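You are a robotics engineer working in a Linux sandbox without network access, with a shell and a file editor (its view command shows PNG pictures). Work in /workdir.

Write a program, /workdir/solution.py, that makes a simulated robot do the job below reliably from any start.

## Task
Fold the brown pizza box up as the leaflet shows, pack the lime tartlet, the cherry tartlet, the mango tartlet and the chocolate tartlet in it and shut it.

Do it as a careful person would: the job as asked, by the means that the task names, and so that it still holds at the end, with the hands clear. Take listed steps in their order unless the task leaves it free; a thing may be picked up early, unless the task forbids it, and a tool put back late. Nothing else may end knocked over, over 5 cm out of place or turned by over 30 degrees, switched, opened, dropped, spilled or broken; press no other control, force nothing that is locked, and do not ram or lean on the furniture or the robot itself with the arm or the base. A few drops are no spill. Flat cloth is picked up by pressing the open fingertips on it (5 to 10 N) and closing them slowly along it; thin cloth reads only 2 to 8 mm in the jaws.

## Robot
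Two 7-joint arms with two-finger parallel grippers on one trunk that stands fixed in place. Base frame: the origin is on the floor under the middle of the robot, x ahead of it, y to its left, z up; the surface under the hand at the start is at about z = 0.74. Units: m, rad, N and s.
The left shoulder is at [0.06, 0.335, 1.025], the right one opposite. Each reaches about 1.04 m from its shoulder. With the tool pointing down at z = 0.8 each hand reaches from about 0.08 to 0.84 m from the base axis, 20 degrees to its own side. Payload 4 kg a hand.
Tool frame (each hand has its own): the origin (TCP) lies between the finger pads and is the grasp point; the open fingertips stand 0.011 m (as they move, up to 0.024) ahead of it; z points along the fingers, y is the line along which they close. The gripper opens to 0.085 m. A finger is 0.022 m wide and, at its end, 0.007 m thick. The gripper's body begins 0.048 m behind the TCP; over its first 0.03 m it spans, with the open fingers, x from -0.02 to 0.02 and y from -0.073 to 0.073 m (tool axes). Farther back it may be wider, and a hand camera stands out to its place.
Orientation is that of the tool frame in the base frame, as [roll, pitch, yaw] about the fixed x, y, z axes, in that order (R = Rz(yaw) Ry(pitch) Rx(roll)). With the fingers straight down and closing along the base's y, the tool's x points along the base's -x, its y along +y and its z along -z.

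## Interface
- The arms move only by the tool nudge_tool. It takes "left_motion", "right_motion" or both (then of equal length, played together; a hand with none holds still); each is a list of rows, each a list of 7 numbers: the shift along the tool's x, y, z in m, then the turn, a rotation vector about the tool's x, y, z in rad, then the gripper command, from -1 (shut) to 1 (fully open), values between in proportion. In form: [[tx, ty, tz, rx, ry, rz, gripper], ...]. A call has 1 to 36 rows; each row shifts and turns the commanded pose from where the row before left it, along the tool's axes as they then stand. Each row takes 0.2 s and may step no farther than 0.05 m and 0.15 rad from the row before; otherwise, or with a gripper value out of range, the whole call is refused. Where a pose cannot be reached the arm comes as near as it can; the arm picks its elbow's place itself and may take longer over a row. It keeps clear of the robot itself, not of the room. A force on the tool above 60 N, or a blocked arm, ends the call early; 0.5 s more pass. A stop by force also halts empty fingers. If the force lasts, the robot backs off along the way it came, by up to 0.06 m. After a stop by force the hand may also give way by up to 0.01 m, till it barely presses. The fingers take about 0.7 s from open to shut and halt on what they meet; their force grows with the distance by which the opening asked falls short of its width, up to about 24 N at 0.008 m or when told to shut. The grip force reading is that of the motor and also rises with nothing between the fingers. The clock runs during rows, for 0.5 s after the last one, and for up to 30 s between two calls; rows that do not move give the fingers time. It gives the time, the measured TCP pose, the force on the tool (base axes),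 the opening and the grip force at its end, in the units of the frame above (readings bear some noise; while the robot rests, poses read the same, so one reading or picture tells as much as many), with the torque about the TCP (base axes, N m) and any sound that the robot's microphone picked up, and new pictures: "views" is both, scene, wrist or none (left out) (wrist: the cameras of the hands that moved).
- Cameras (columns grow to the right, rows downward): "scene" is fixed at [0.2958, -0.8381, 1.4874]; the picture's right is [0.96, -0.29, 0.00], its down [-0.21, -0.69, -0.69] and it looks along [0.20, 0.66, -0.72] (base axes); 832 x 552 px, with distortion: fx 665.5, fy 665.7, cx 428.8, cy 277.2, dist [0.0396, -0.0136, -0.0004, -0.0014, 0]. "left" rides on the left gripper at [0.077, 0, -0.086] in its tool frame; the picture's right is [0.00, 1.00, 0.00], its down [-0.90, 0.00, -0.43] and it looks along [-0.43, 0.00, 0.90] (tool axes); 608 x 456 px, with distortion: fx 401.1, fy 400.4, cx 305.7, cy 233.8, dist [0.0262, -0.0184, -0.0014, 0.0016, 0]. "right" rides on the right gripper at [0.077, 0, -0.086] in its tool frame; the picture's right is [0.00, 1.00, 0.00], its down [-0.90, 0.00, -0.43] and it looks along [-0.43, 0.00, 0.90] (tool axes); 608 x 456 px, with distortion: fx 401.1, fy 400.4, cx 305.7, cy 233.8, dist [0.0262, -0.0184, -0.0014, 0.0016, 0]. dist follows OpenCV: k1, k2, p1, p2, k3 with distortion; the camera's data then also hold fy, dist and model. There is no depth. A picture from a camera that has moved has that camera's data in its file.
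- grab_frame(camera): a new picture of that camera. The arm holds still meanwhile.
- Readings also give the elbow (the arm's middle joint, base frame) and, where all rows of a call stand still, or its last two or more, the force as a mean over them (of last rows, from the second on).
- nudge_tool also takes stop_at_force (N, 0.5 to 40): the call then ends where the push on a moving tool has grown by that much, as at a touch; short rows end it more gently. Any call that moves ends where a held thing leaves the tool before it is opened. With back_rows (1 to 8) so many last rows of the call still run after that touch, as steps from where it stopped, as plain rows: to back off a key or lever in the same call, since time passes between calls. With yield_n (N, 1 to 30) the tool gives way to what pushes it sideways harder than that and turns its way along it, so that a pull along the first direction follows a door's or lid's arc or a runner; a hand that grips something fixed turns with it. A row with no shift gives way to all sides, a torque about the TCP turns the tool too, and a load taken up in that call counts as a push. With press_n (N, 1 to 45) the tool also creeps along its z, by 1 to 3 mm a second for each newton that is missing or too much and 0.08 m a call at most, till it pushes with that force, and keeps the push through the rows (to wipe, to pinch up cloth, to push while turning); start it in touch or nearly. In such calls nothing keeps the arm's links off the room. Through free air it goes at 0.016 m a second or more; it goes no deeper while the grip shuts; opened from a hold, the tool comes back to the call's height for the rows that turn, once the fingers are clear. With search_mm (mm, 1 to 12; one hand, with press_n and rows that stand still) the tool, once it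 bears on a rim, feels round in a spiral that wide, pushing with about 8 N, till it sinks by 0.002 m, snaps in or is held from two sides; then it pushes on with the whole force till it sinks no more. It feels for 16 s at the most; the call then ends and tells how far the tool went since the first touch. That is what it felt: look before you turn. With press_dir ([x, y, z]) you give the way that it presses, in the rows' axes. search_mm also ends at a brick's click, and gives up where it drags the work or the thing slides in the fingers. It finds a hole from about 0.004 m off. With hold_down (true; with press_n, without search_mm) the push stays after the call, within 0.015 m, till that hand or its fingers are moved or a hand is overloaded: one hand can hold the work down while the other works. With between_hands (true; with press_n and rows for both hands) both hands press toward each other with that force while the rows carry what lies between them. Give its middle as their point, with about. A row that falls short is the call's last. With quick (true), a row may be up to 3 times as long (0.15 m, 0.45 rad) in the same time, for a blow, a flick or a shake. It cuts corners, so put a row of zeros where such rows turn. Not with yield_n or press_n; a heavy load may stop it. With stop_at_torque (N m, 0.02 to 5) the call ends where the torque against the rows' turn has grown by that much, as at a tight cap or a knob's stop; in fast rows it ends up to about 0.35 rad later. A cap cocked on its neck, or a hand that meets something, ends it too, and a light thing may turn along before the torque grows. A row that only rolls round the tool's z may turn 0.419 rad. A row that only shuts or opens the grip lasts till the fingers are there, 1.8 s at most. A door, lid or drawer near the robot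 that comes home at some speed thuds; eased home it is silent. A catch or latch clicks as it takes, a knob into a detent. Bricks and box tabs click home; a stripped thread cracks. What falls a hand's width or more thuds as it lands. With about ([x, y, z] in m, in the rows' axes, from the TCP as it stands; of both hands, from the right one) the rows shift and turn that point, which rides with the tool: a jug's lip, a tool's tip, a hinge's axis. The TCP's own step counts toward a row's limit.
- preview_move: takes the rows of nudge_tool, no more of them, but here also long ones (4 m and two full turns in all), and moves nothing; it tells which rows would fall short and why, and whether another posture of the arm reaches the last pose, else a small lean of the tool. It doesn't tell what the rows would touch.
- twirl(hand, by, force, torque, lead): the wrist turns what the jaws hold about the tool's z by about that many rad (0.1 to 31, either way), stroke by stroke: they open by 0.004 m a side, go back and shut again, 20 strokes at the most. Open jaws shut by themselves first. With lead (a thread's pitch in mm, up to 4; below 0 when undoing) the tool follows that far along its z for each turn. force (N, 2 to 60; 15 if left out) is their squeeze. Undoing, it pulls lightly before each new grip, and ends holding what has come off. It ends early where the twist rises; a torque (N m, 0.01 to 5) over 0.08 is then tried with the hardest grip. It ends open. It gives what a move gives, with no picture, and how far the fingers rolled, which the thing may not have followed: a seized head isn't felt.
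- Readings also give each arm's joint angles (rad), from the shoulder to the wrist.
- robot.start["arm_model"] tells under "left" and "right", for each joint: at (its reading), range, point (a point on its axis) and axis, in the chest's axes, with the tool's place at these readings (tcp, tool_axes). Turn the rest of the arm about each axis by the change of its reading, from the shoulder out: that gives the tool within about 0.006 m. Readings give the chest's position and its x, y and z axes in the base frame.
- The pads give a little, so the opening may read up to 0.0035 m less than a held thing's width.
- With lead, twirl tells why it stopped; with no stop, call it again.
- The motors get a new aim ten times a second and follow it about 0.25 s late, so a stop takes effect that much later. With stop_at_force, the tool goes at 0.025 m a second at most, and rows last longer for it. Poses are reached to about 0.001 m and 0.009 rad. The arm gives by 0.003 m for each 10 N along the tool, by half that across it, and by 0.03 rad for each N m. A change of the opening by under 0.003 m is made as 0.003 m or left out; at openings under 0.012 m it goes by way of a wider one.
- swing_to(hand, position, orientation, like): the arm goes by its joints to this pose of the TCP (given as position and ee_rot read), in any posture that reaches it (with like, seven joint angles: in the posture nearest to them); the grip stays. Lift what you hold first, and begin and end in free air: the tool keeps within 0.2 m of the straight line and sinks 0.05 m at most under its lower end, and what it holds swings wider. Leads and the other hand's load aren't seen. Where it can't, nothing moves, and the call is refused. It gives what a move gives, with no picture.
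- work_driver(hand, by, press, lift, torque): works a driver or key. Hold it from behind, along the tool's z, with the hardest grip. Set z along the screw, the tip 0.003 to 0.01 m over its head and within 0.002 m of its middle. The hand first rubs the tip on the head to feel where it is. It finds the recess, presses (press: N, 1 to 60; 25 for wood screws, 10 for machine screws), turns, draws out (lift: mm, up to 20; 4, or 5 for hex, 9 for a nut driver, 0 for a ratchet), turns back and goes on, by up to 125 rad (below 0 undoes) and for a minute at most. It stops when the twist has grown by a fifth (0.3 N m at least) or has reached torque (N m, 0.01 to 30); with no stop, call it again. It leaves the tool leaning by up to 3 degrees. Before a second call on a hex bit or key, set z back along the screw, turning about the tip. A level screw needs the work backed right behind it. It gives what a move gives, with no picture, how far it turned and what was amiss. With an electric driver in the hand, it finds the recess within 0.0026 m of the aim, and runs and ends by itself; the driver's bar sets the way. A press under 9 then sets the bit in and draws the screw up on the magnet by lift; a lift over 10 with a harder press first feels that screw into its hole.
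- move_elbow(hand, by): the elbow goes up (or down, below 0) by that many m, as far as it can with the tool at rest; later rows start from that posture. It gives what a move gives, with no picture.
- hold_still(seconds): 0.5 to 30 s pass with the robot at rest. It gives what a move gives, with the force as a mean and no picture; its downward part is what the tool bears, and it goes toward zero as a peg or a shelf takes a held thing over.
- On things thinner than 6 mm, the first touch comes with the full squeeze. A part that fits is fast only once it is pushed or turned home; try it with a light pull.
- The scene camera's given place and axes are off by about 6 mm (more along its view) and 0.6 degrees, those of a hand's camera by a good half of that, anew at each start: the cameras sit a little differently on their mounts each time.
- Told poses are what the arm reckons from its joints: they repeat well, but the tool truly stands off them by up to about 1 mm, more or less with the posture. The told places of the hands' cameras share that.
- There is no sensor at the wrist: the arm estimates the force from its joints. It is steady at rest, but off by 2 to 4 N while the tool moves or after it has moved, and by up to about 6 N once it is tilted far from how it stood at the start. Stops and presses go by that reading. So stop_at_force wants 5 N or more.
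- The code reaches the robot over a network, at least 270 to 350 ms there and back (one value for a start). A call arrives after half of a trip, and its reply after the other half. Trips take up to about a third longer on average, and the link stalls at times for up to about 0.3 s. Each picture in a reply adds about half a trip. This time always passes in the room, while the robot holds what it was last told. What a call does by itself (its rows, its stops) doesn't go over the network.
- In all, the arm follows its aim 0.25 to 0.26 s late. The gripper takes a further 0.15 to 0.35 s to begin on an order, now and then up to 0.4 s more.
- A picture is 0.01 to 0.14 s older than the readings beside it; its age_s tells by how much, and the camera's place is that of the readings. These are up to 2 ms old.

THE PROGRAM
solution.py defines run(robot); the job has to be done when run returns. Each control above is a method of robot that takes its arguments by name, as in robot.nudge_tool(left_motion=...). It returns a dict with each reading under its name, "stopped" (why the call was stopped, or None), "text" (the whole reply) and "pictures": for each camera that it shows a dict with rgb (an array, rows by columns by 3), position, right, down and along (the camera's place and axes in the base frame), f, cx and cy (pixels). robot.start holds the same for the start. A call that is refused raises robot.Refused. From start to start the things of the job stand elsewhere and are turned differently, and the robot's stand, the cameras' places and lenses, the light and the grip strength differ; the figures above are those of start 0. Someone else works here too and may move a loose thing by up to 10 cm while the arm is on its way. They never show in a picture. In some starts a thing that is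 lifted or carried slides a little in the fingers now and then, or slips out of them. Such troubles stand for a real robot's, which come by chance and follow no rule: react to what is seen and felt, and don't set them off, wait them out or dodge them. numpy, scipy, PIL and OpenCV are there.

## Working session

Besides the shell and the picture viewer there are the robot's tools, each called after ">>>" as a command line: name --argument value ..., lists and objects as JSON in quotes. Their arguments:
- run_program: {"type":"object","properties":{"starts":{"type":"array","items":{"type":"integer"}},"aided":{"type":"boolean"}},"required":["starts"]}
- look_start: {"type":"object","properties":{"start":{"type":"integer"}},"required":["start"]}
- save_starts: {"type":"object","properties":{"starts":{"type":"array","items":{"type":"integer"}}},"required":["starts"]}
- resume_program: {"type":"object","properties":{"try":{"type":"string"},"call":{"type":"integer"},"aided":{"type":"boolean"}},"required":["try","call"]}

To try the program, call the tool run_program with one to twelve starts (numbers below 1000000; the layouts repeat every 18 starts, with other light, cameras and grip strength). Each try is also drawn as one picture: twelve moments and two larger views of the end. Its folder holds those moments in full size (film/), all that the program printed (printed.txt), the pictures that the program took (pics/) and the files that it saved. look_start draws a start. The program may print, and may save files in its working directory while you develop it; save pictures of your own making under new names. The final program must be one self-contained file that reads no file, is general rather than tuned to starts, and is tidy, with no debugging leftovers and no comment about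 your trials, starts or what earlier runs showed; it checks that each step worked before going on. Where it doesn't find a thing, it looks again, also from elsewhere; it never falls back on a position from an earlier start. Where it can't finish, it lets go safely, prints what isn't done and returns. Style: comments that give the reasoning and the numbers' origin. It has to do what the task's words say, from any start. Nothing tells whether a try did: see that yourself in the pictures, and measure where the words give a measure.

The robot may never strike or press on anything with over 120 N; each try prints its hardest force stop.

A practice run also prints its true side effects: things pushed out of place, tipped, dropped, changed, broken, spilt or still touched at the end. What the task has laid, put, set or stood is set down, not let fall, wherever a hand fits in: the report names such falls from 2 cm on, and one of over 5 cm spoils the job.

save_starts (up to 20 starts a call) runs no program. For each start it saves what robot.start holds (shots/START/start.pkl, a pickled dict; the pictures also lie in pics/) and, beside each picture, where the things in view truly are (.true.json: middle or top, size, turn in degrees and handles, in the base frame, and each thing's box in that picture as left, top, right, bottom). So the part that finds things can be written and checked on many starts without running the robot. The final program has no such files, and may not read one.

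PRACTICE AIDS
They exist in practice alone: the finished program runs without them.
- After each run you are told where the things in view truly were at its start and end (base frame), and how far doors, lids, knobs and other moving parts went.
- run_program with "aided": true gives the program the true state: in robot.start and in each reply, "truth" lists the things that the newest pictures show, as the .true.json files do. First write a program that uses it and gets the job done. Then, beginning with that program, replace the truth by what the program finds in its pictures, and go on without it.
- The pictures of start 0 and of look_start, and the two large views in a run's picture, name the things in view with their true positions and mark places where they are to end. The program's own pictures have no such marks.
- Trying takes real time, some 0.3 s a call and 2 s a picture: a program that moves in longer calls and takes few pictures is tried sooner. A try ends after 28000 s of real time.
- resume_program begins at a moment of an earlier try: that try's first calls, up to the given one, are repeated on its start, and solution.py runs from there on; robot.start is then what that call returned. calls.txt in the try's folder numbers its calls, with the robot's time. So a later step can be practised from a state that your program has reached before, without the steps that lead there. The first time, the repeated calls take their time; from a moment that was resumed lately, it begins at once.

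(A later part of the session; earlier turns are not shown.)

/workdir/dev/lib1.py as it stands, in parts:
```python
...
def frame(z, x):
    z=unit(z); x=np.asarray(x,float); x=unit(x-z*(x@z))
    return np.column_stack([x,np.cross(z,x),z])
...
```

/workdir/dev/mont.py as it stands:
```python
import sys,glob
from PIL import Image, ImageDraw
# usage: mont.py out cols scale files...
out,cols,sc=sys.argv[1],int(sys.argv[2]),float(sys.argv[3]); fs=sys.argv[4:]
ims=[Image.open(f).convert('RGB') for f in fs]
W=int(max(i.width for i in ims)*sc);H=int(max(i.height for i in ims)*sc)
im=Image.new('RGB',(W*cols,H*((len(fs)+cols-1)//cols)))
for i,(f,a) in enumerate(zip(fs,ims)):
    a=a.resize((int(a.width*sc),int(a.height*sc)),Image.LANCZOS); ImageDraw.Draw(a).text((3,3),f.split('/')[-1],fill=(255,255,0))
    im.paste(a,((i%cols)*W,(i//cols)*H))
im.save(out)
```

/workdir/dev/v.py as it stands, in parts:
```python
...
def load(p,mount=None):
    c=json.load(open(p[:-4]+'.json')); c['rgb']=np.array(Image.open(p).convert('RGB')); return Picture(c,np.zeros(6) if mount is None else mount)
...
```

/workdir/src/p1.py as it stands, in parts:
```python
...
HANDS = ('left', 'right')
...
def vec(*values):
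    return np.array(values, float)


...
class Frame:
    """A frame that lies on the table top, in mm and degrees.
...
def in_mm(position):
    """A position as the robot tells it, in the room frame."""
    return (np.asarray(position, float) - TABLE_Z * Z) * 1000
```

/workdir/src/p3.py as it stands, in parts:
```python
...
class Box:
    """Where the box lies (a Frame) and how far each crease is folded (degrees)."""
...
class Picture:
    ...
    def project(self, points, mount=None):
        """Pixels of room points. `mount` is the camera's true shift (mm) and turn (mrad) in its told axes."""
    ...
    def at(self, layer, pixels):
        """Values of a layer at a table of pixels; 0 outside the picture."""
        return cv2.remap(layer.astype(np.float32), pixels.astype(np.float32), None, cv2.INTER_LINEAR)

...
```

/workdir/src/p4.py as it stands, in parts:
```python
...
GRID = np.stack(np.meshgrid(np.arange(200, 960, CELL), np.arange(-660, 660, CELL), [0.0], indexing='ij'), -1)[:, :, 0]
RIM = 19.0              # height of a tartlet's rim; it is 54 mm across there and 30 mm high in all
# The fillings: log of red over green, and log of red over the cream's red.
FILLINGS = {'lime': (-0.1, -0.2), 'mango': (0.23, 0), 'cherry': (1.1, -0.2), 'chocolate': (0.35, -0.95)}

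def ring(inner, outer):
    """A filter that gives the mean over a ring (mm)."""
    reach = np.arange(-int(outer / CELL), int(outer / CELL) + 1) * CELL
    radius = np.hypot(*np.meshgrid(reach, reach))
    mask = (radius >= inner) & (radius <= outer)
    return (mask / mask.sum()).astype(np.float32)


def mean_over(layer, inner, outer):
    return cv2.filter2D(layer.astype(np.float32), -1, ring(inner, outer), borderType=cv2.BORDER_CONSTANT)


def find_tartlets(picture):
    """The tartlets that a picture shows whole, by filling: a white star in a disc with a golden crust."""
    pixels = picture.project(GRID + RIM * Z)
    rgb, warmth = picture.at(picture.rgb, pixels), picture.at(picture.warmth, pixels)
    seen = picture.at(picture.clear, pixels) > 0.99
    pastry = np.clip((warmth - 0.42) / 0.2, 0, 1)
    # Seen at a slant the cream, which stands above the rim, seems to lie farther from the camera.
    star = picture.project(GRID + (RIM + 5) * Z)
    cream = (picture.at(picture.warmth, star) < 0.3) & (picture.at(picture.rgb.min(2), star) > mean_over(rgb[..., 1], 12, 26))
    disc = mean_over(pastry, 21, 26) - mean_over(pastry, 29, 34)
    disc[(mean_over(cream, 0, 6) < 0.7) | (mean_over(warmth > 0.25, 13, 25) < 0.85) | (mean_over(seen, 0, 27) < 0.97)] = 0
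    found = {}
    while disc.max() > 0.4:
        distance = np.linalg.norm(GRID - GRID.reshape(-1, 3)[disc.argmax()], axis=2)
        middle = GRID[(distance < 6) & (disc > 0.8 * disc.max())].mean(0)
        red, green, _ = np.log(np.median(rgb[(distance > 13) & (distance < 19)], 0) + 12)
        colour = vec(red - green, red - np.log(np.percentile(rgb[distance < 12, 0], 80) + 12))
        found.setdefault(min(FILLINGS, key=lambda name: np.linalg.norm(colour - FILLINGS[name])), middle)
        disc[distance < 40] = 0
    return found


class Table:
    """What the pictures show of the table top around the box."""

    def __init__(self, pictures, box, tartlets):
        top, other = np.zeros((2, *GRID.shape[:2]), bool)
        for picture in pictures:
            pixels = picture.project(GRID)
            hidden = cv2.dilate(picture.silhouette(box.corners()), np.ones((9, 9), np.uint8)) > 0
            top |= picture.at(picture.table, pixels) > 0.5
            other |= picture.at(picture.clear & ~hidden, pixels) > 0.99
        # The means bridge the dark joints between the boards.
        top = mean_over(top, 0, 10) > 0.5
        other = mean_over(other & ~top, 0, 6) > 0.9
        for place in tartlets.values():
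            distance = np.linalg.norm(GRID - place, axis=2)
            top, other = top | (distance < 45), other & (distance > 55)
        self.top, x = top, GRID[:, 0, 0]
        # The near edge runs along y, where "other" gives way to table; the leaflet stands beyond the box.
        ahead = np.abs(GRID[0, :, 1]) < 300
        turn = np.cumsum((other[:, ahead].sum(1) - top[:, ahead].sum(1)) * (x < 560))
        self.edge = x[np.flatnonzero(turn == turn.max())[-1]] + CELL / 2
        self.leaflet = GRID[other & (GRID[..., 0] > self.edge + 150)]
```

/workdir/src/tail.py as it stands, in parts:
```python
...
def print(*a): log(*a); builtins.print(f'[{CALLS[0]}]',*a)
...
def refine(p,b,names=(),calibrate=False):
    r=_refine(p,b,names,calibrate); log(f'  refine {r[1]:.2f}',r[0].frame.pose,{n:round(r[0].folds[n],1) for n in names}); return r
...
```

```bash
cd /workdir; ls runs | tail -3; cut -c1-210 runs/065*/log.txt | sed -n '11,200p'; grep -E "PEEK|ears_trace" runs/066*/log.txt | cut -c1-200
```

```text
064_start5
065_start5
066_start15
[13]   LOOK box[600.9 111.1  35.5] err[-0.1  2.1] yaw36.0 | 
[14] 49s move<slide_box:1338 l[441.1 302.3   2.6] F[  0.    1.9 -16.7] r[645.6 121.7   3.4] F[  2.9   0.6 -11. ]
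[15] 50s slide_box<place_blank:884 l[447.5 297.3   2.8] F[  9.   -6.4 -18.5] r[633.3  99.    3.7] F[-2.4 -5.9 -7.7]
[15]     aim [449.6 293.4  -3.7] [629.7  95.   -5.9] [-0.41, 0.81, -0.74, 2.016, 0.89, 0.689, 2.222]
[16] 52s slide_box<place_blank:884 l[458.1 287.9   2.8] F[  6.9  -3.8 -17.1] r[618.8  72.9   3.7] F[ -2.   -5.8 -10.6]
[16]     aim [460.4 284.5  -3.4] [615.3  68.4  -6.4] [-0.386, 0.826, -0.742, 1.979, 0.88, 0.71, 2.222]
[17] 53s slide_box<place_blank:884 l[469.3 278.2   2.9] F[  8.5  -4.  -13.2] r[605.3  47.5   3.5] F[ -3.2  -7.9 -11.6]
[17]     aim [471.1 275.5  -3.1] [600.9  41.8  -7. ] [-0.365, 0.841, -0.747, 1.941, 0.871, 0.73, 2.224]
[18] 54s slide_box<place_blank:884 l[480.9 268.8   2.6] F[  6.6  -3.6 -15.3] r[590.3  20.4   3.9] F[ -3.2  -7.5 -10.4]
[18]     aim [481.8 266.6  -2.8] [586.6  15.2  -7.6] [-0.342, 0.857, -0.75, 1.901, 0.86, 0.75, 2.227]
[19] 55s slide_box<place_blank:884 l[491.5 259.8   2.6] F[  7.3  -2.8 -13.1] r[577.4  -4.8   3.8] F[ -2.6  -8.2 -13.5]
[19]     aim [492.6 257.7  -2.6] [572.2 -11.4  -8.1] [-0.319, 0.873, -0.752, 1.861, 0.852, 0.771, 2.231]
[20] 56s slide_box<place_blank:884 l[502.  250.7   2.6] F[  5.9  -3.8 -14.1] r[562.6 -31.6   3.7] F[ -2.6  -8.9 -14. ]
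[20]     aim [503.3 248.8  -2.3] [557.8 -38.   -8.7] [-0.298, 0.89, -0.756, 1.817, 0.843, 0.798, 2.238]
[21] 57s slide_box<place_blank:884 l[513.2 241.1   2.8] F[  5.   -2.4 -11.7] r[548.9 -56.8   3.6] F[ -4.1  -8.9 -14.4]
[21]     aim [514.  239.9  -2. ] [543.4 -64.6  -9.3] [-0.274, 0.904, -0.756, 1.778, 0.838, 0.813, 2.241]
[22] 59s slide_box<place_blank:884 l[513.3 241.1   2.8] F[  5.   -2.2 -12.2] r[548.7 -57.1   3.5] F[ -3.8  -9.  -14.3]
[22]     aim [514.  239.9  -2. ] [543.4 -64.6  -9.3] [-0.274, 0.904, -0.756, 1.778, 0.838, 0.813, 2.241]
[23] 60s slide_box<place_blank:884 l[511.7 243.2   3. ] F[-0.4 -0.1  1.3] r[547.1 -59.2   4.1] F[-0.4 -2.4  0.3]
[23]     aim [511.9 242.6   3.7] [546.9 -58.6   3.4] [-0.283, 0.901, -0.757, 1.787, 0.838, 0.808, 2.241]
[24] 61s slide_box<place_blank:884 l[513.3 243.5   7.7] F[0.4 1.9 2.2] r[549.  -59.   10.2] F[ 0.  -0.8 -0.3]
[24]     aim [512.5 242.5   8.5] [548.  -57.8  10.3] [-0.286, 0.895, -0.766, 1.78, 0.829, 0.82, 2.25]
[25] 65s move<shoot:1338 l[493.6 338.9 229.1] F[-0.8  2.7  3.1] r[574.2  31.8 230. ] F[ 0.7 -1.7 -0.1]
[25]   refine 0.04 [592.7 115.2  35.8] {}
[26] 68s move<shoot:1338 l[532.9 273.7 229. ] F[-0.1  0.5  1.9] r[581.3 -44.6 230.1] F[ 0.7 -1.9  0.7]
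[26]   refine 0.99 [584.8  20.5  16.5] {}
[26]   LOOK box[584.8  20.5  16.5] err[-0.2  2.5] yaw17.0 | 
[27] 74s move<slide_box:1338 l[498.1 257.8   2.7] F[  1.4   2.1 -18.9] r[627.7  18.3   2.4] F[  2.1   0.2 -12.3]
[28] 75s slide_box<place_blank:884 l[502.7 247.    2.6] F[  5.4  -8.5 -20.2] r[610.5  -1.3   2.5] F[-4.9 -6.2 -9. ]
[28]     aim [502.4 242.4  -4.3] [605.7  -4.7  -6.9] [-0.291, 0.899, -0.77, 1.81, 0.859, 0.815, 2.213]
[29] 76s slide_box<place_blank:884 l[509.3 231.4   2.5] F[  4.5  -9.3 -17.9] r[590.6 -23.7   2.3] F[ -3.7  -5.2 -10.9]
[29]     aim [509.  227.1  -4. ] [585.5 -27.8  -7.3] [-0.255, 0.913, -0.771, 1.775, 0.85, 0.834, 2.201]
[30] 77s slide_box<place_blank:884 l[516.7 215.2   2.7] F[  2.8  -5.4 -14.7] r[570.4 -45.5   2.4] F[ -4.7  -7.3 -11.1]
[30]     aim [515.7 211.8  -3.8] [565.3 -50.9  -7.6] [-0.22, 0.925, -0.771, 1.74, 0.843, 0.848, 2.19]
[31] 78s slide_box<place_blank:884 l[523.2 199.4   2.8] F[  3.6  -5.6 -14.4] r[550.8 -68.8   2.6] F[ -4.7  -7.4 -12.6]
[31]     aim [522.3 196.4  -3.5] [545.1 -74.   -8. ] [-0.183, 0.941, -0.773, 1.702, 0.834, 0.869, 2.183]
[32] 79s slide_box<place_blank:884 l[530.  183.8   2.7] F[  3.7  -6.8 -15.3] r[530.7 -91.1   2.5] F[ -6.4  -9.7 -14.3]
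[32]     aim [529.  181.1  -3.3] [524.9 -97.1  -8.4] [-0.148, 0.955, -0.771, 1.66, 0.827, 0.89, 2.176]
[33] 81s slide_box<place_blank:884 l[536.5 168.    2.5] F[  5.   -5.5 -15.6] r[ 511.4 -113.7    2.4] F[ -4.8  -9.9 -16.2]
[33]     aim [535.6 165.8  -3.1] [ 504.7 -120.2   -8.8] [-0.117, 0.969, -0.771, 1.625, 0.82, 0.902, 2.168]
[34] 82s slide_box<place_blank:884 l[542.6 152.4   2.7] F[  3.4  -5.5 -12. ] r[ 492.5 -136.3    2.5] F[ -5.9 -10.1 -16.7]
[34]     aim [542.2 150.4  -2.8] [ 484.5 -143.3   -9.2] [-0.084, 0.984, -0.773, 1.581, 0.812, 0.925, 2.166]
[35] 83s slide_box<place_blank:884 l[542.6 152.3   2.7] F[  2.6  -5.7 -12.5] r[ 492.4 -136.4    2.5] F[ -6.1  -9.9 -16.8]
[35]     aim [542.2 150.4  -2.8] [ 484.5 -143.3   -9.2] [-0.084, 0.984, -0.773, 1.583, 0.813, 0.923, 2.164]
[36] 84s slide_box<place_blank:884 l[542.2 152.9   3.1] F[0.3 0.8 0.1] r[ 489.1 -138.5    2.8] F[-0.6 -3.7 -1.1]
[36]     aim [541.9 154.3   3.5] [ 488.9 -138.5    2.2] [-0.087, 0.981, -0.773, 1.588, 0.813, 0.918, 2.164]
[37] 85s slide_box<place_blank:884 l[542.6 154.4   7. ] F[0.8 1.7 2.3] r[ 489.6 -138.4    7.9] F[ 0.6 -1.8  1. ]
[37]     aim [542.7 154.1   8.5] [ 490.  -137.8    8.5] [-0.091, 0.976, -0.778, 1.585, 0.808, 0.929, 2.169]
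[38] 89s move<shoot:1338 l[532.5 274.9 228.7] F[-0.6  1.6  3. ] r[580.4 -42.6 229.5] F[ 0.9 -1.1  0.2]
[38]   refine 0.01 [582.7  23.2  17.6] {}
[39] 92s move<shoot:1338 l[544.3 186.4 228.3] F[0.1 0.4 2.6] r[ 546.7 -138.1  229.9] F[ 0.4 -2.2 -0.3]
[39]   refine 0.99 [545.2 -73.9   0.3] {}
[39]   LOOK box[545.2 -73.9   0.3] err[-0.8  3.1] yaw0.0 | 
[40] 98s move<slide_box:1338 l[547.4 161.4   2.7] F[  2.2   0.3 -18.9] r[ 549.7 -104.4    2.4] F[  2.9  -0.1 -15.4]
[41] 99s slide_box<place_blank:884 l[547.5 161.4   2.7] F[ -5.1   1.1 -17.1] r[ 549.7 -104.4    2.4] F[ -3.4  -0.8 -13.7]
[41]     aim [541.4 161.9  -5. ] [ 543.3 -104.7   -5.6] [-0.105, 0.986, -0.784, 1.588, 0.84, 0.923, 2.155]
[42] 100s slide_box<place_blank:884 l[543.7 161.1   2.5] F[ -8.3   1.  -15.7] r[ 544.5 -104.6    2.4] F[ -4.6  -0.6 -11.9]
[42]     aim [536.5 161.6  -5.2] [ 537.8 -105.    -5.8] [-0.105, 0.979, -0.782, 1.604, 0.841, 0.913, 2.145]
[43] 102s slide_box<place_blank:884 l[539.7 161.1   2.5] F[ -9.9   0.9 -15.6] r[ 539.2 -105.2    2.3] F[ -5.5  -1.9 -10.7]
[43]     aim [531.7 161.4  -5.3] [ 532.3 -105.4   -6. ] [-0.105, 0.977, -0.784, 1.613, 0.841, 0.913, 2.145]
[44] 103s slide_box<place_blank:884 l[534.7 160.7   2.8] F[ -7.7   0.8 -15.8] r[ 533.5 -105.6    2.6] F[ -4.8  -1.2 -11.7]
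[44]     aim [526.9 161.1  -5.4] [ 526.8 -105.7   -6.1] [-0.106, 0.97, -0.784, 1.63, 0.843, 0.904, 2.135]
[45] 104s slide_box<place_blank:884 l[530.5 160.7   2.3] F[ -8.4   0.7 -17. ] r[ 528.9 -105.6    2.4] F[ -5.6  -1.6 -11.9]
[45]     aim [522.  160.9  -5.5] [ 521.3 -106.    -6.3] [-0.105, 0.963, -0.782, 1.648, 0.845, 0.894, 2.124]
[46] 105s slide_box<place_blank:884 l[525.7 160.3   2.6] F[ -8.7   1.1 -17.2] r[ 522.9 -106.1    2.6] F[ -6.5  -0.7 -14.4]
[46]     aim [517.2 160.6  -5.6] [ 515.8 -106.3   -6.5] [-0.105, 0.956, -0.78, 1.663, 0.846, 0.885, 2.114]
[47] 106s slide_box<place_blank:884 l[520.8 160.2   2.5] F[ -9.    0.5 -16.9] r[ 518.4 -106.5    2.4] F[ -6.2  -0.8 -14.6]
[47]     aim [512.3 160.4  -5.7] [ 510.2 -106.7   -6.6] [-0.105, 0.951, -0.78, 1.681, 0.85, 0.874, 2.1]
[48] 108s slide_box<place_blank:884 l[520.6 160.3   2.5] F[ -9.    0.6 -16.7] r[ 518.3 -106.5    2.4] F[ -6.1  -0.5 -14.8]
[48]     aim [512.3 160.4  -5.7] [ 510.2 -106.7   -6.6] [-0.105, 0.951, -0.78, 1.681, 0.848, 0.874, 2.1]
[49] 109s slide_box<place_blank:884 l[519.8 160.2   3. ] F[-3.   2.5 -3.2] r[ 517.2 -107.4    2.7] F[-0.2 -1.  -0.6]
[49]     aim [518.2 160.2   3.2] [ 516.8 -105.7    2.9] [-0.112, 0.955, -0.785, 1.677, 0.84, 0.88, 2.114]
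[50] 110s slide_box<place_blank:884 l[518.9 160.7   5.9] F[0.4 0.7 2. ] r[ 518.1 -106.5    8. ] F[ 0.8 -0.7  1. ]
[50]     aim [519.  159.8   8.5] [ 517.8 -105.2    8.5] [-0.113, 0.951, -0.792, 1.674, 0.833, 0.892, 2.119]
[51] 114s move<shoot:1338 l[543.5 188.7 226.8] F[ 0.2 -0.3  3.1] r[ 546.  -137.2  229.4] F[ 1.3 -2.4  0.7]
[51]   refine 0.22 [527.8 -75.1   1.1] {}
[52] 116s move<shoot:1338 l[520.  186.6 226.7] F[-1.6  1.3  0.4] r[ 523.8 -139.1  230. ] F[ 0.9 -1.  -0.4]
[52]   refine 0.97 [524.  -74.8   1. ] {}
[52]   LOOK box[524.  -74.8   1. ] err[0.  3.2] yaw1.0 | 
[53] 120s move<drift:1338 l[419.6 200.  107.3] F[-1.   1.7  0.8] r[ 620.6 -201.9  109.1] F[ 1.3 -1.5  0.1]
[54] 124s move<drift:1338 l[539.5 190.9 227.4] F[-0.5  0.8  1.5] r[ 540.9 -141.5  229.4] F[-0.5 -2.5  0.5]
[54]     [-2.   0.6 -3.2] [-0.   3.6  0.2] [-0.065, 0.564, -0.585, 1.367, 0.309, 1.3, 1.045]
[55] 127s move<drift:1338 l[420.1 200.2 107.4] F[ 0.1  1.8 -0.2] r[ 620.9 -201.2  109.7] F[ 0.6 -1.8  0.4]
[56] 131s move<drift:1338 l[539.9 190.3 226.9] F[2.1 1.3 0.3] r[ 540.8 -141.1  229.1] F[ 0.6 -1.6  0.3]
[56]     [ 0.   3.6 -5.2] [-0.  -3.6 -1.8] [-0.052, 0.564, -0.569, 1.363, 0.302, 1.304, 1.051]
[57] 134s move<drift:1338 l[419.9 200.4 107. ] F[ 0.8  3.2 -0.3] r[ 621.  -201.3  109.5] F[ 1.2 -1.2  0.8]
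[58] 138s move<drift:1338 l[539.6 190.5 227.4] F[0.4 1.  1.9] r[ 540.5 -141.3  229.3] F[-0.8 -2.   0.9]
[58]     [ 0.   3.6 -2.2] [ 2.  -1.6  1.2] [-0.038, 0.557, -0.541, 1.363, 0.284, 1.3, 1.061]
[59] 141s move<drift:1338 l[420.2 200.7 107.6] F[0.6 3.1 1.2] r[ 620.8 -200.9  109.3] F[ 0.9 -4.8  0.2]
[60] 145s move<drift:1338 l[539.9 190.3 226.8] F[1.3 0.9 0.6] r[ 540.8 -141.1  229.5] F[-1.2 -3.4  0.6]
[60]     [ 2.   1.6 -7.2] [ 2.  -1.6  0.2] [-0.033, 0.557, -0.532, 1.365, 0.283, 1.299, 1.068]
[61] 148s move<drift:1338 l[420.3 200.4 107.8] F[-1.3  1.1  0.3] r[ 620.8 -200.9  109.4] F[ 1.1 -1.9  0. ]
[62] 151s move<drift:1338 l[539.8 190.4 227.1] F[1.4 2.5 2. ] r[ 540.7 -141.5  229.2] F[ 0.9 -2.1  0.7]
[62]     [-0.  -1.6 -1.2] [2.  3.6 0.2] [-0.019, 0.548, -0.506, 1.37, 0.267, 1.29, 1.075]
[63] 154s move<drift:1338 l[420.6 200.3 107.5] F[-0.4  0.4  0.8] r[ 621.1 -201.7  109. ] F[ 1.  -2.8  0.3]
[64] 158s move<drift:1338 l[540.  190.7 227.1] F[0.7 1.7 1. ] r[ 541.1 -141.3  229.5] F[ 0.5 -1.7  1.5]
[64]     [-4.  -1.6 -5.2] [ 0.  -1.6  5.2] [-0.021, 0.546, -0.503, 1.37, 0.262, 1.288, 1.084]
[60] 222s approach<ears_trace:910 l[  1.5 130.4 118.2] F[-0.7 -0.9  0.6] r[  -0.2 -124.7  119.2] F[ 0.7 -1.6  0.3]
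[61] 224s approach<ears_trace:911 l[  0.7 131.2  98.4] F[ 0.3 -0.8 -1.6] r[   0.9 -125.     3.8] F[  1.3  -2.  -15.6]
[62]   PEEK hold lbe=-13.3 lfe=84.2 ls=85.2 rfe=83.1 rs=85.1 [ 0.3 -0.1]
[63] 227s ears_trace<EXP:1317 l[-128.4  110.7    5.7] F[-0.6 -1.9 -1. ] r[   0.8 -125.1    3.8] F[  1.4  -2.  -15.8]
[64]   PEEK down lbe=-13.3 lfe=84.2 ls=85.2 rfe=83.1 rs=85.1 [ 0.3 -0.1]
[65] 231s ears_trace<EXP:1319 l[-85.8 134.3   5.8] F[ 1.4 -5.1  2.6] r[   0.8 -125.1    3.8] F[  1.2  -2.  -15.7]
[66]   PEEK 30 lbe=26.8 lfe=84.1 ls=89.7 rfe=83.1 [ 0.3 -0.1]
[67] 234s ears_trace<EXP:1319 l[-55.7 103.1   5.6] F[ 1.6 -2.9  0.6] r[   0.8 -125.1    3.8] F[  1.2  -2.  -15.7]
[68]   PEEK 90 lbe=99.6 lfe=84.1 ls=91.2 rfe=83.1 [ 0.3 -0.1]
[69] 236s ears_trace<EXP:1319 l[-48.6  85.4   5.7] F[-0.1 -2.4 -0.5] r[   0.8 -125.1    3.8] F[  1.2  -2.1 -15.7]
[70]   PEEK 120 lbe=121.9 lfe=84.1 ls=89.3 rfe=83.1 [ 0.3 -0.1]
[71] 238s ears_trace<EXP:1319 l[-59.5  72.8   5.3] F[-0.8 -2.9  1.3] r[   0.8 -125.1    3.8] F[  1.2  -2.  -15.8]
[72]   PEEK 146 lbe=143.8 lfe=84.1 ls=86.0 rfe=83.1 rs=85.1 [ 0.3 -0.1]
[73] 241s ears_trace<EXP:1320 l[-59.4  73.    5.4] F[-0.8 -3.   1.2] r[   0.8 -125.1    3.8] F[  1.2  -1.9 -15.8]
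[74]   PEEK wait lbe=143.7 lfe=84.1 ls=86.0 rfe=83.1 rs=85.1 [ 0.3 -0.1]
[75] 244s ears_trace<EXP:1322 l[-65.9 113.5   9.6] F[-2.7 -2.7 -4.9] r[   0.8 -125.1    3.8] F[  1.   -1.9 -15.6]
[76]   PEEK back lbe=86.0 lfe=84.1 ls=74.1 rfe=83.1 [ 0.3 -0.1]
[77] 246s ears_trace<EXP:1322 l[-68.5 114.   75.6] F[ 0.1 -2.5  3.6] r[   0.8 -125.1    3.8] F[  1.3  -1.8 -15.9]
[78]   PEEK up lbe=82.6 lfe=84.1 ls=73.7 rfe=83.1 rs=85.1 [ 0.3 -0.1]
[79] 249s ears_trace<EXP:1317 l[130.5 110.8   4.8] F[ 0.8 -0.1 -0.9] r[   0.8 -125.1    3.8] F[  1.4  -1.8 -15.7]
[80]   PEEK down lfe=84.1 ls=73.7 rfe=83.1 rs=85.1 [ 0.3 -0.1]
[81] 252s ears_trace<EXP:1319 l[ 88.7 134.6   5.5] F[-2.8 -1.5  2.1] r[   0.8 -125.1    3.8] F[  1.2  -1.9 -15.6]
[82]   PEEK 30 lfe=84.1 ls=73.7 rfe=83.1 rs=89.6 [ 0.3 -0.1]
[83] 256s ears_trace<EXP:1319 l[ 58.4 103.9   5.1] F[ 0.1 -3.2  2.1] r[   0.8 -125.1    3.8] F[  1.4  -1.7 -15.7]
[84]   PEEK 90 lbe=82.6 lfe=84.1 rfe=83.1 rs=91.1 [ 0.3 -0.1]
[85] 257s ears_trace<EXP:1319 l[51.5 85.9  4.6] F[ 0.7 -2.  -0.3] r[   0.8 -125.1    3.8] F[  1.5  -1.8 -15.6]
[86]   PEEK 120 lbe=82.6 lfe=84.1 rfe=83.1 rs=88.6 [ 0.3 -0.1]
[87] 260s ears_trace<EXP:1319 l[62.2 73.3  3.8] F[-0.6 -1.3  0.6] r[   0.8 -125.1    3.8] F[  1.4  -1.7 -15.6]
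[88]   PEEK 146 lbe=82.6 lfe=84.1 ls=73.7 rfe=83.1 rs=84.0 [ 0.3 -0.1]
[89] 263s ears_trace<EXP:1320 l[62.3 73.5  4.2] F[-0.5 -1.3  0.5] r[   0.8 -125.1    3.8] F[  1.4  -1.8 -15.6]
[90]   PEEK wait lbe=82.6 lfe=84.1 ls=73.7 rfe=83.1 rs=83.5 [ 0.3 -0.1]
[91] 266s ears_trace<EXP:1322 l[ 70.9 113.6   4.4] F[ 1.7 -0.2 -1.9] r[   0.8 -125.1    3.8] F[  1.5  -1.6 -15.6]
[92]   PEEK back lbe=82.6 lfe=84.1 rfe=83.1 rs=82.9 [ 0.3 -0.1]
[93] 268s ears_trace<EXP:1322 l[ 71.2 113.4  74.7] F[ 2.2 -0.7  1.6] r[   0.8 -125.1    3.8] F[  1.4  -1.7 -15.5]
[94]   PEEK up lbe=82.6 lfe=84.1 ls=73.7 rfe=83.1 rs=82.9 [ 0.3 -0.1]
```

```bash
cd /workdir; ls runs/064_start1/pics/*.png | tr '\n' ' '; python3 dev/mont.py /tmp/m.png 3 0.7 $(ls runs/064_start1/pics/*right.png | sed -n 2,7p)
```

```text
runs/064_start1/pics/000_left.png runs/064_start1/pics/000_right.png runs/064_start1/pics/000_scene.png runs/064_start1/pics/001_left.png runs/064_start1/pics/001_right.png runs/064_start1/pics/002_left.png runs/064_start1/pics/002_right.png runs/064_start1/pics/004_left.png runs/064_start1/pics/004_right.png runs/064_start1/pics/005_left.png runs/064_start1/pics/005_right.png runs/064_start1/pics/007_left.png runs/064_start1/pics/007_right.png runs/064_start1/pics/008_left.png runs/064_start1/pics/008_right.png runs/064_start1/pics/010_left.png runs/064_start1/pics/010_right.png runs/064_start1/pics/012_left.png runs/064_start1/pics/012_right.png runs/064_start1/pics/014_left.png runs/064_start1/pics/014_right.png runs/064_start1/pics/016_left.png runs/064_start1/pics/016_right.png runs/064_start1/pics/017_left.png runs/064_start1/pics/017_right.png runs/064_start1/pics/019_left.png runs/064_start1/pics/019_right.png runs/064_start1/pics/020_left.png runs/064_start1/pics/020_right.png runs/064_start1/pics/022_left.png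 runs/064_start1/pics/022_right.png 
```

View /tmp/m.png

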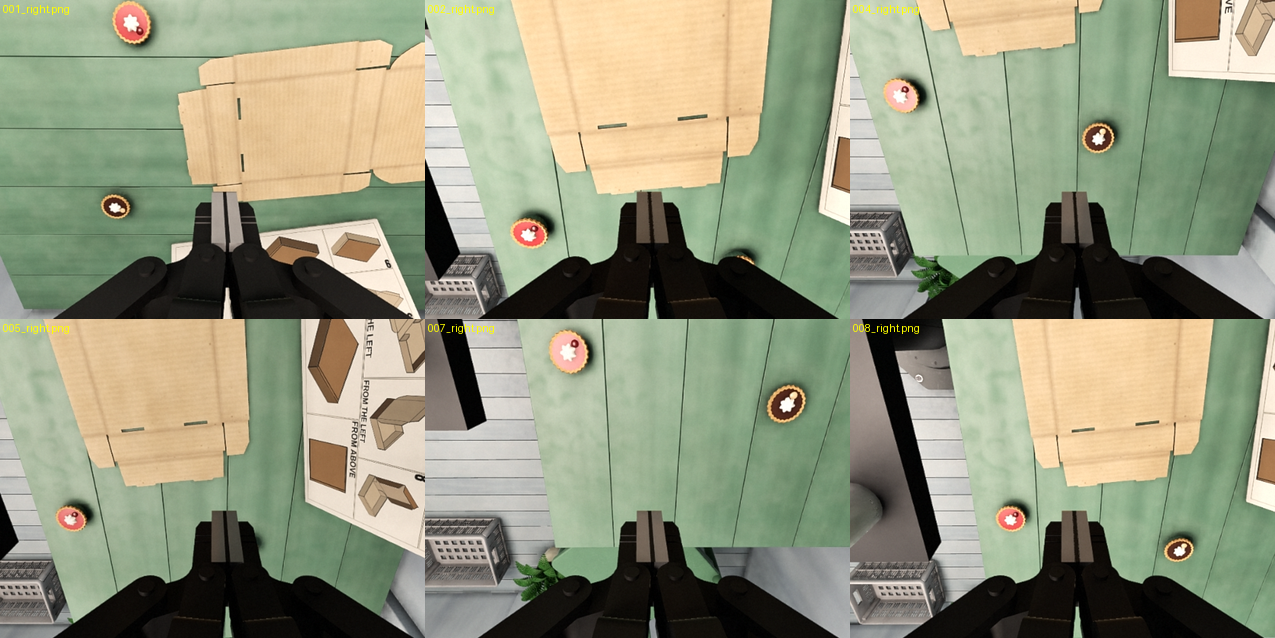

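```bash
cd /workdir; cat > dev/tt.py <<'E'
import sys,re
exec(open('/workdir/dev/v.py').read()); exec(open('/workdir/src/p4.py').read())
import pickle
def truth_of(n):
    T={}
    for f in glob.glob(f'/workdir/shots/{n%18}/pics/*.true.json'):
        t=json.load(open(f)); t=t.get('things',t) if isinstance(t,dict) else t
        for x in t:
            if x['name'].endswith('tartlet'): T[x['name'].split()[0]]=in_mm(x['centre'])*vec(1,1,0)
    return T
if __name__=='__main__':
  for d in sys.argv[1:]:
    n=int(d.split('start')[1].strip('/')); T=truth_of(n)
    for f in sorted(glob.glob(d+'/pics/*t.png'))[2:14]:
        p=load(f); found=find_tartlets(p); pixels=p.project(GRID+RIM*Z); rgb=p.at(p.rgb,pixels); seen=p.at(p.clear,pixels)>0.99
        for name,c in T.items():
            dist=np.linalg.norm(GRID-c,axis=2)
            if not seen[dist<30].all(): continue
            hit=[k for k,v in found.items() if np.linalg.norm(v-c)<20]
            if hit: dist=np.linalg.norm(GRID-found[hit[0]],axis=2)
            m=np.median(rgb[(dist>13)&(dist<19)],0); w=np.percentile(rgb[dist<12],80,axis=0); cr=np.median(rgb[(dist>22)&(dist<25)],0)
            print(name,n,f[-12:-4],hit,'OK' if hit==[name] else 'BAD',m,w,cr,'hue %.0f'%np.degrees(np.arctan2(1.732*(m[1]-m[2]),2*m[0]-m[1]-m[2])), 'rel %.2f'%(m[0]/w[0]))
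E
python3 dev/tt.py runs/064_start* runs/061_* | sort > /tmp/tt.txt; grep BAD /tmp/tt.txt; for n in cherry chocolate lime mango; do echo $n $(grep ^$n /tmp/tt.txt | grep -v '\[\]' | awk '{print $(NF-2)}' | sort -n | sed -n '1p;2p;$p') '|' $(grep ^$n /tmp/tt.txt | grep -v '\[\]'| awk '{print $NF}' | sort -n | sed -n '1p;2p;$p') $(grep -c ^$n /tmp/tt.txt); done
```

```text
cherry 1 01_right ['mango'] BAD [244.8 124.2 119.2] [254.7 254.  248. ] [245.2 181.3 126.2] hue 2 rel 0.96
cherry 1 04_right [] BAD [253.7 192.4 177. ] [254.8 253.9 250.3] [226.3 199.1 169.8] hue 11 rel 1.00
cherry 1 05_right ['mango'] BAD [231.5 129.4 120.1] [248.8 233.9 222. ] [223.  119.1  93.8] hue 4 rel 0.93
cherry 1 07_right [] BAD [254.  189.3 173.2] [254.7 252.3 244.3] [236.8 184.9 151.9] hue 11 rel 1.00
lime 15 008_left [] BAD [137.7 163.1 129. ] [144.3 168.5 134. ] [135.9 161.4 127.1] hue 106 rel 0.95
lime 15 019_left [] BAD [ 93.6 110.7  83.9] [203.7 157.3  88. ] [108.5 133.   99.7] hue 99 rel 0.46
lime 15 024_left [] BAD [ 85.9 102.1  76.3] [190.8 149.1  84.5] [100.4 123.3  91.2] hue 98 rel 0.45
cherry -4 -1 4 | 0.77 0.78 0.96 13
chocolate 2 11 16 | 0.29 0.30 0.41 9
lime 69 70 75 | 0.66 0.71 0.87 18
mango 38 39 51 | 0.97 0.99 1.00 7
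```

```bash
cd /workdir; python3 - <<'E'
s=open('src/p4.py').read()
a=s.index("# The fillings"); b=s.index("def ring(")
s=s[:a]+"FILLINGS = ('lime', 'cherry', 'mango', 'chocolate')\n\n\n"+s[b:]
a=s.index("def find_tartlets"); b=s.index("class Table")
s=s[:a]+'''def filling_of(colour, cream):
    """Names a filling by its hue, which glare leaves alone: lime 70 degrees, mango 40 to 50, the others under 20."""
    red, green, blue = colour
    hue = np.degrees(np.arctan2(np.sqrt(3) * (green - blue), 2 * red - green - blue))
    if hue > 28:
        return 'lime' if hue > 60 else 'mango'
    return 'cherry' if 2 * red - green > cream else 'chocolate'     # 1.3 and 0.5 times the cream's brightness


def find_tartlets(picture):
    """The tartlets that a picture shows whole, by filling: a white star in a disc with a golden crust."""
    pixels = picture.project(GRID + RIM * Z)
    rgb, warmth = picture.at(picture.rgb, pixels), picture.at(picture.warmth, pixels)
    seen = picture.at(picture.clear, pixels) > 0.99
    # Seen at a slant the cream, which stands above the rim, seems to lie farther from the camera.
    star = picture.project(GRID + (RIM + 5) * Z)
    cream = (picture.at(picture.warmth, star) < 0.3) & (picture.at(picture.rgb.min(2), star) > mean_over(rgb[..., 1], 12, 26))
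    # The crust is warmer than what it stands on, be that the table or card.
    crusts = [np.clip((warmth - ground) / 0.2, 0, 1) for ground in (0.08, 0.42)]
    disc = np.max([mean_over(crust, 21, 26) - mean_over(crust, 29, 34) for crust in crusts], 0)
    disc[(mean_over(cream, 0, 6) < 0.7) | (mean_over(warmth > 0.15, 13, 25) < 0.85) | (mean_over(seen, 0, 27) < 0.97)] = 0
    found = {}
    while disc.max() > 0.4:
        distance = np.linalg.norm(GRID - GRID.reshape(-1, 3)[disc.argmax()], axis=2)
        name = filling_of(np.median(rgb[(distance > 13) & (distance < 19)], 0), np.percentile(rgb[distance < 12, 0], 80))
        found.setdefault(name, GRID[(distance < 6) & (disc > 0.8 * disc.max())].mean(0))
        disc[distance < 40] = 0
    return found


'''+s[b:]
open('src/p4.py','w').write(s)
s=open('dev/tt.py').read()
s=s.replace("        for name,c in T.items():","        for k,v in found.items():\n            if np.linalg.norm(v-T[k])>12: print('EXTRA BAD',n,f,k,v)\n        for name,c in T.items():").replace("'hue %.0f'","np.linalg.norm(found[hit[0]]-c).round(1) if hit else '','hue %.0f'")
open('dev/tt.py','w').write(s)
E
python3 dev/tt.py runs/064_start* runs/061_* runs/063* | sort > /tmp/tt.txt; grep BAD /tmp/tt.txt; grep -c OK /tmp/tt.txt; grep OK /tmp/tt.txt | awk '{print $(NF-4)}' | sort -n | tail -12 | tr '\n' ' '
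cat > dev/cal.py <<'E'
exec(open('/workdir/dev/v.py').read())
for d,true in (('064_start5',(601,109,36)),('064_start0',(473,-71,-17)),('064_start15',(645,-53,-8)),('064_start1',(507,-97,6))):
    fs=sorted(glob.glob(f'/workdir/runs/{d}/pics/*t.png'))[2:]
    for n in (4,6,8):
        M={h:np.zeros(6) for h in HANDS}
        P=[load(f,M['left' if 'left' in f else 'right']) for f in fs[:n]]
        b=Box(Frame(*true,-1 if d=='064_start0' else 1))
        b,s=refine(P,refine(P,b)[0],calibrate=True); b,s=refine(P,b,calibrate=True)
        b2=refine(P[2:4],b)[0]
        print(d,n,b.frame.pose-true,b2.frame.pose-true,round(s,2),M['left'],M['right'])
E
python3 dev/cal.py
```

```text
EXTRA BAD 0 runs/064_start0/pics/002_left.png mango [754. 197.   0.]
EXTRA BAD 1 runs/064_start1/pics/008_right.png chocolate [ 654. -409.    0.]
EXTRA BAD 15 runs/064_start15/pics/019_left.png lime [516.2 347.8   0. ]
EXTRA BAD 15 runs/064_start15/pics/024_left.png lime [516.6 348.    0. ]
lime 15 008_left [] BAD [137.7 163.1 129. ] [144.3 168.5 134. ] [135.9 161.4 127.1]  hue 106 rel 0.95
lime 15 019_left [] BAD [ 93.6 110.7  83.9] [203.7 157.3  88. ] [108.5 133.   99.7]  hue 99 rel 0.46
lime 15 024_left [] BAD [ 85.9 102.1  76.3] [190.8 149.1  84.5] [100.4 123.3  91.2]  hue 98 rel 0.45
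45
6.5 6.5 6.7 7.5 7.7 7.7 7.8 8.2 9.2 9.5 10.2 10.6 064_start5 4 [-0.3  2.2 -0.5] [-0.3  2.2 -0.5] 0.99 [ 0.7  0.  -5.6 -2.8 -0.8  4.3] [ 0.7  2.3  0.4 -5.9  0.3  2.5]
064_start5 6 [-0.5  2.3 -0.5] [-0.4  2.3 -0.5] 0.99 [ 1.6  0.5 -5.5 -1.5 -2.2  3.7] [ 0.5  2.2  0.3 -6.1  0.7  2.1]
064_start5 8 [-0.1  2.7 -0.4] [-0.1  2.5 -0.4] 0.99 [ 1.5  0.7 -5.3 -1.2 -1.2  2.4] [ 1.4  1.   0.  -8.9  0.1  1.1]
064_start0 4 [ 0.9 -1.8  0.4] [ 1.  -1.9  0.4] 0.99 [ 4.1 -0.3  6.3  9.2  1.   7.8] [ 1.5 -1.7  2.3 -3.  -3.7  4.1]
064_start0 6 [ 0.9 -1.7  0.4] [ 1.  -1.8  0.4] 0.99 [ 4.  -0.2  6.3  9.4  1.3  8. ] [ 1.6 -2.1  2.3 -3.9 -3.4  3.7]
064_start0 8 [ 0.9 -1.7  0.4] [ 0.8 -1.8  0.4] 0.99 [ 4.9  0.5  6.6 11.  -0.6  7.6] [ 1.5 -1.9  2.3 -3.4 -3.4  3.5]
064_start15 4 [ 0.1 -0.5  0.2] [ 0.1 -0.5  0.2] 0.99 [ 0.4  0.2  6.7  0.   0.9 -3.5] [-4.5  0.2 -3.2 -3.5  6.6 -7.9]
064_start15 6 [ 0.  -0.4  0.2] [ 0.1 -0.5  0.3] 0.95 [ 0.8  0.6  6.7  0.8  0.3 -3.6] [-4.7  0.1 -3.2 -3.5  7.  -8. ]
064_start15 8 [-0.  -0.7  0.3] [-0.1 -0.8  0.3] 0.94 [ 1.8 -0.4  6.7 -0.8 -2.  -3.4] [-4.4  0.3 -3.2 -3.3  6.2 -8.6]
064_start1 4 [-0.   0.6 -0.2] [-0.   0.6 -0.2] 0.99 [ 0.2  0.3  0.3 -3.8  1.2  5.4] [-5.6 -0.  -2.7 -8.5  2.9  4.3]
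064_start1 6 [ 0.2  0.5 -0.2] [ 0.1  0.5 -0.2] 0.99 [ 0.3 -0.6  0.5 -6.   0.2  6. ] [ -4.5  -0.4  -2.8 -10.    1.    3.1]
064_start1 8 [ 0.1  0.4 -0.1] [ 0.1  0.5 -0.2] 0.99 [ 0.9 -0.   0.6 -4.5 -1.   5.3] [-4.5 -0.1 -2.8 -9.5  0.8  2.8]
```

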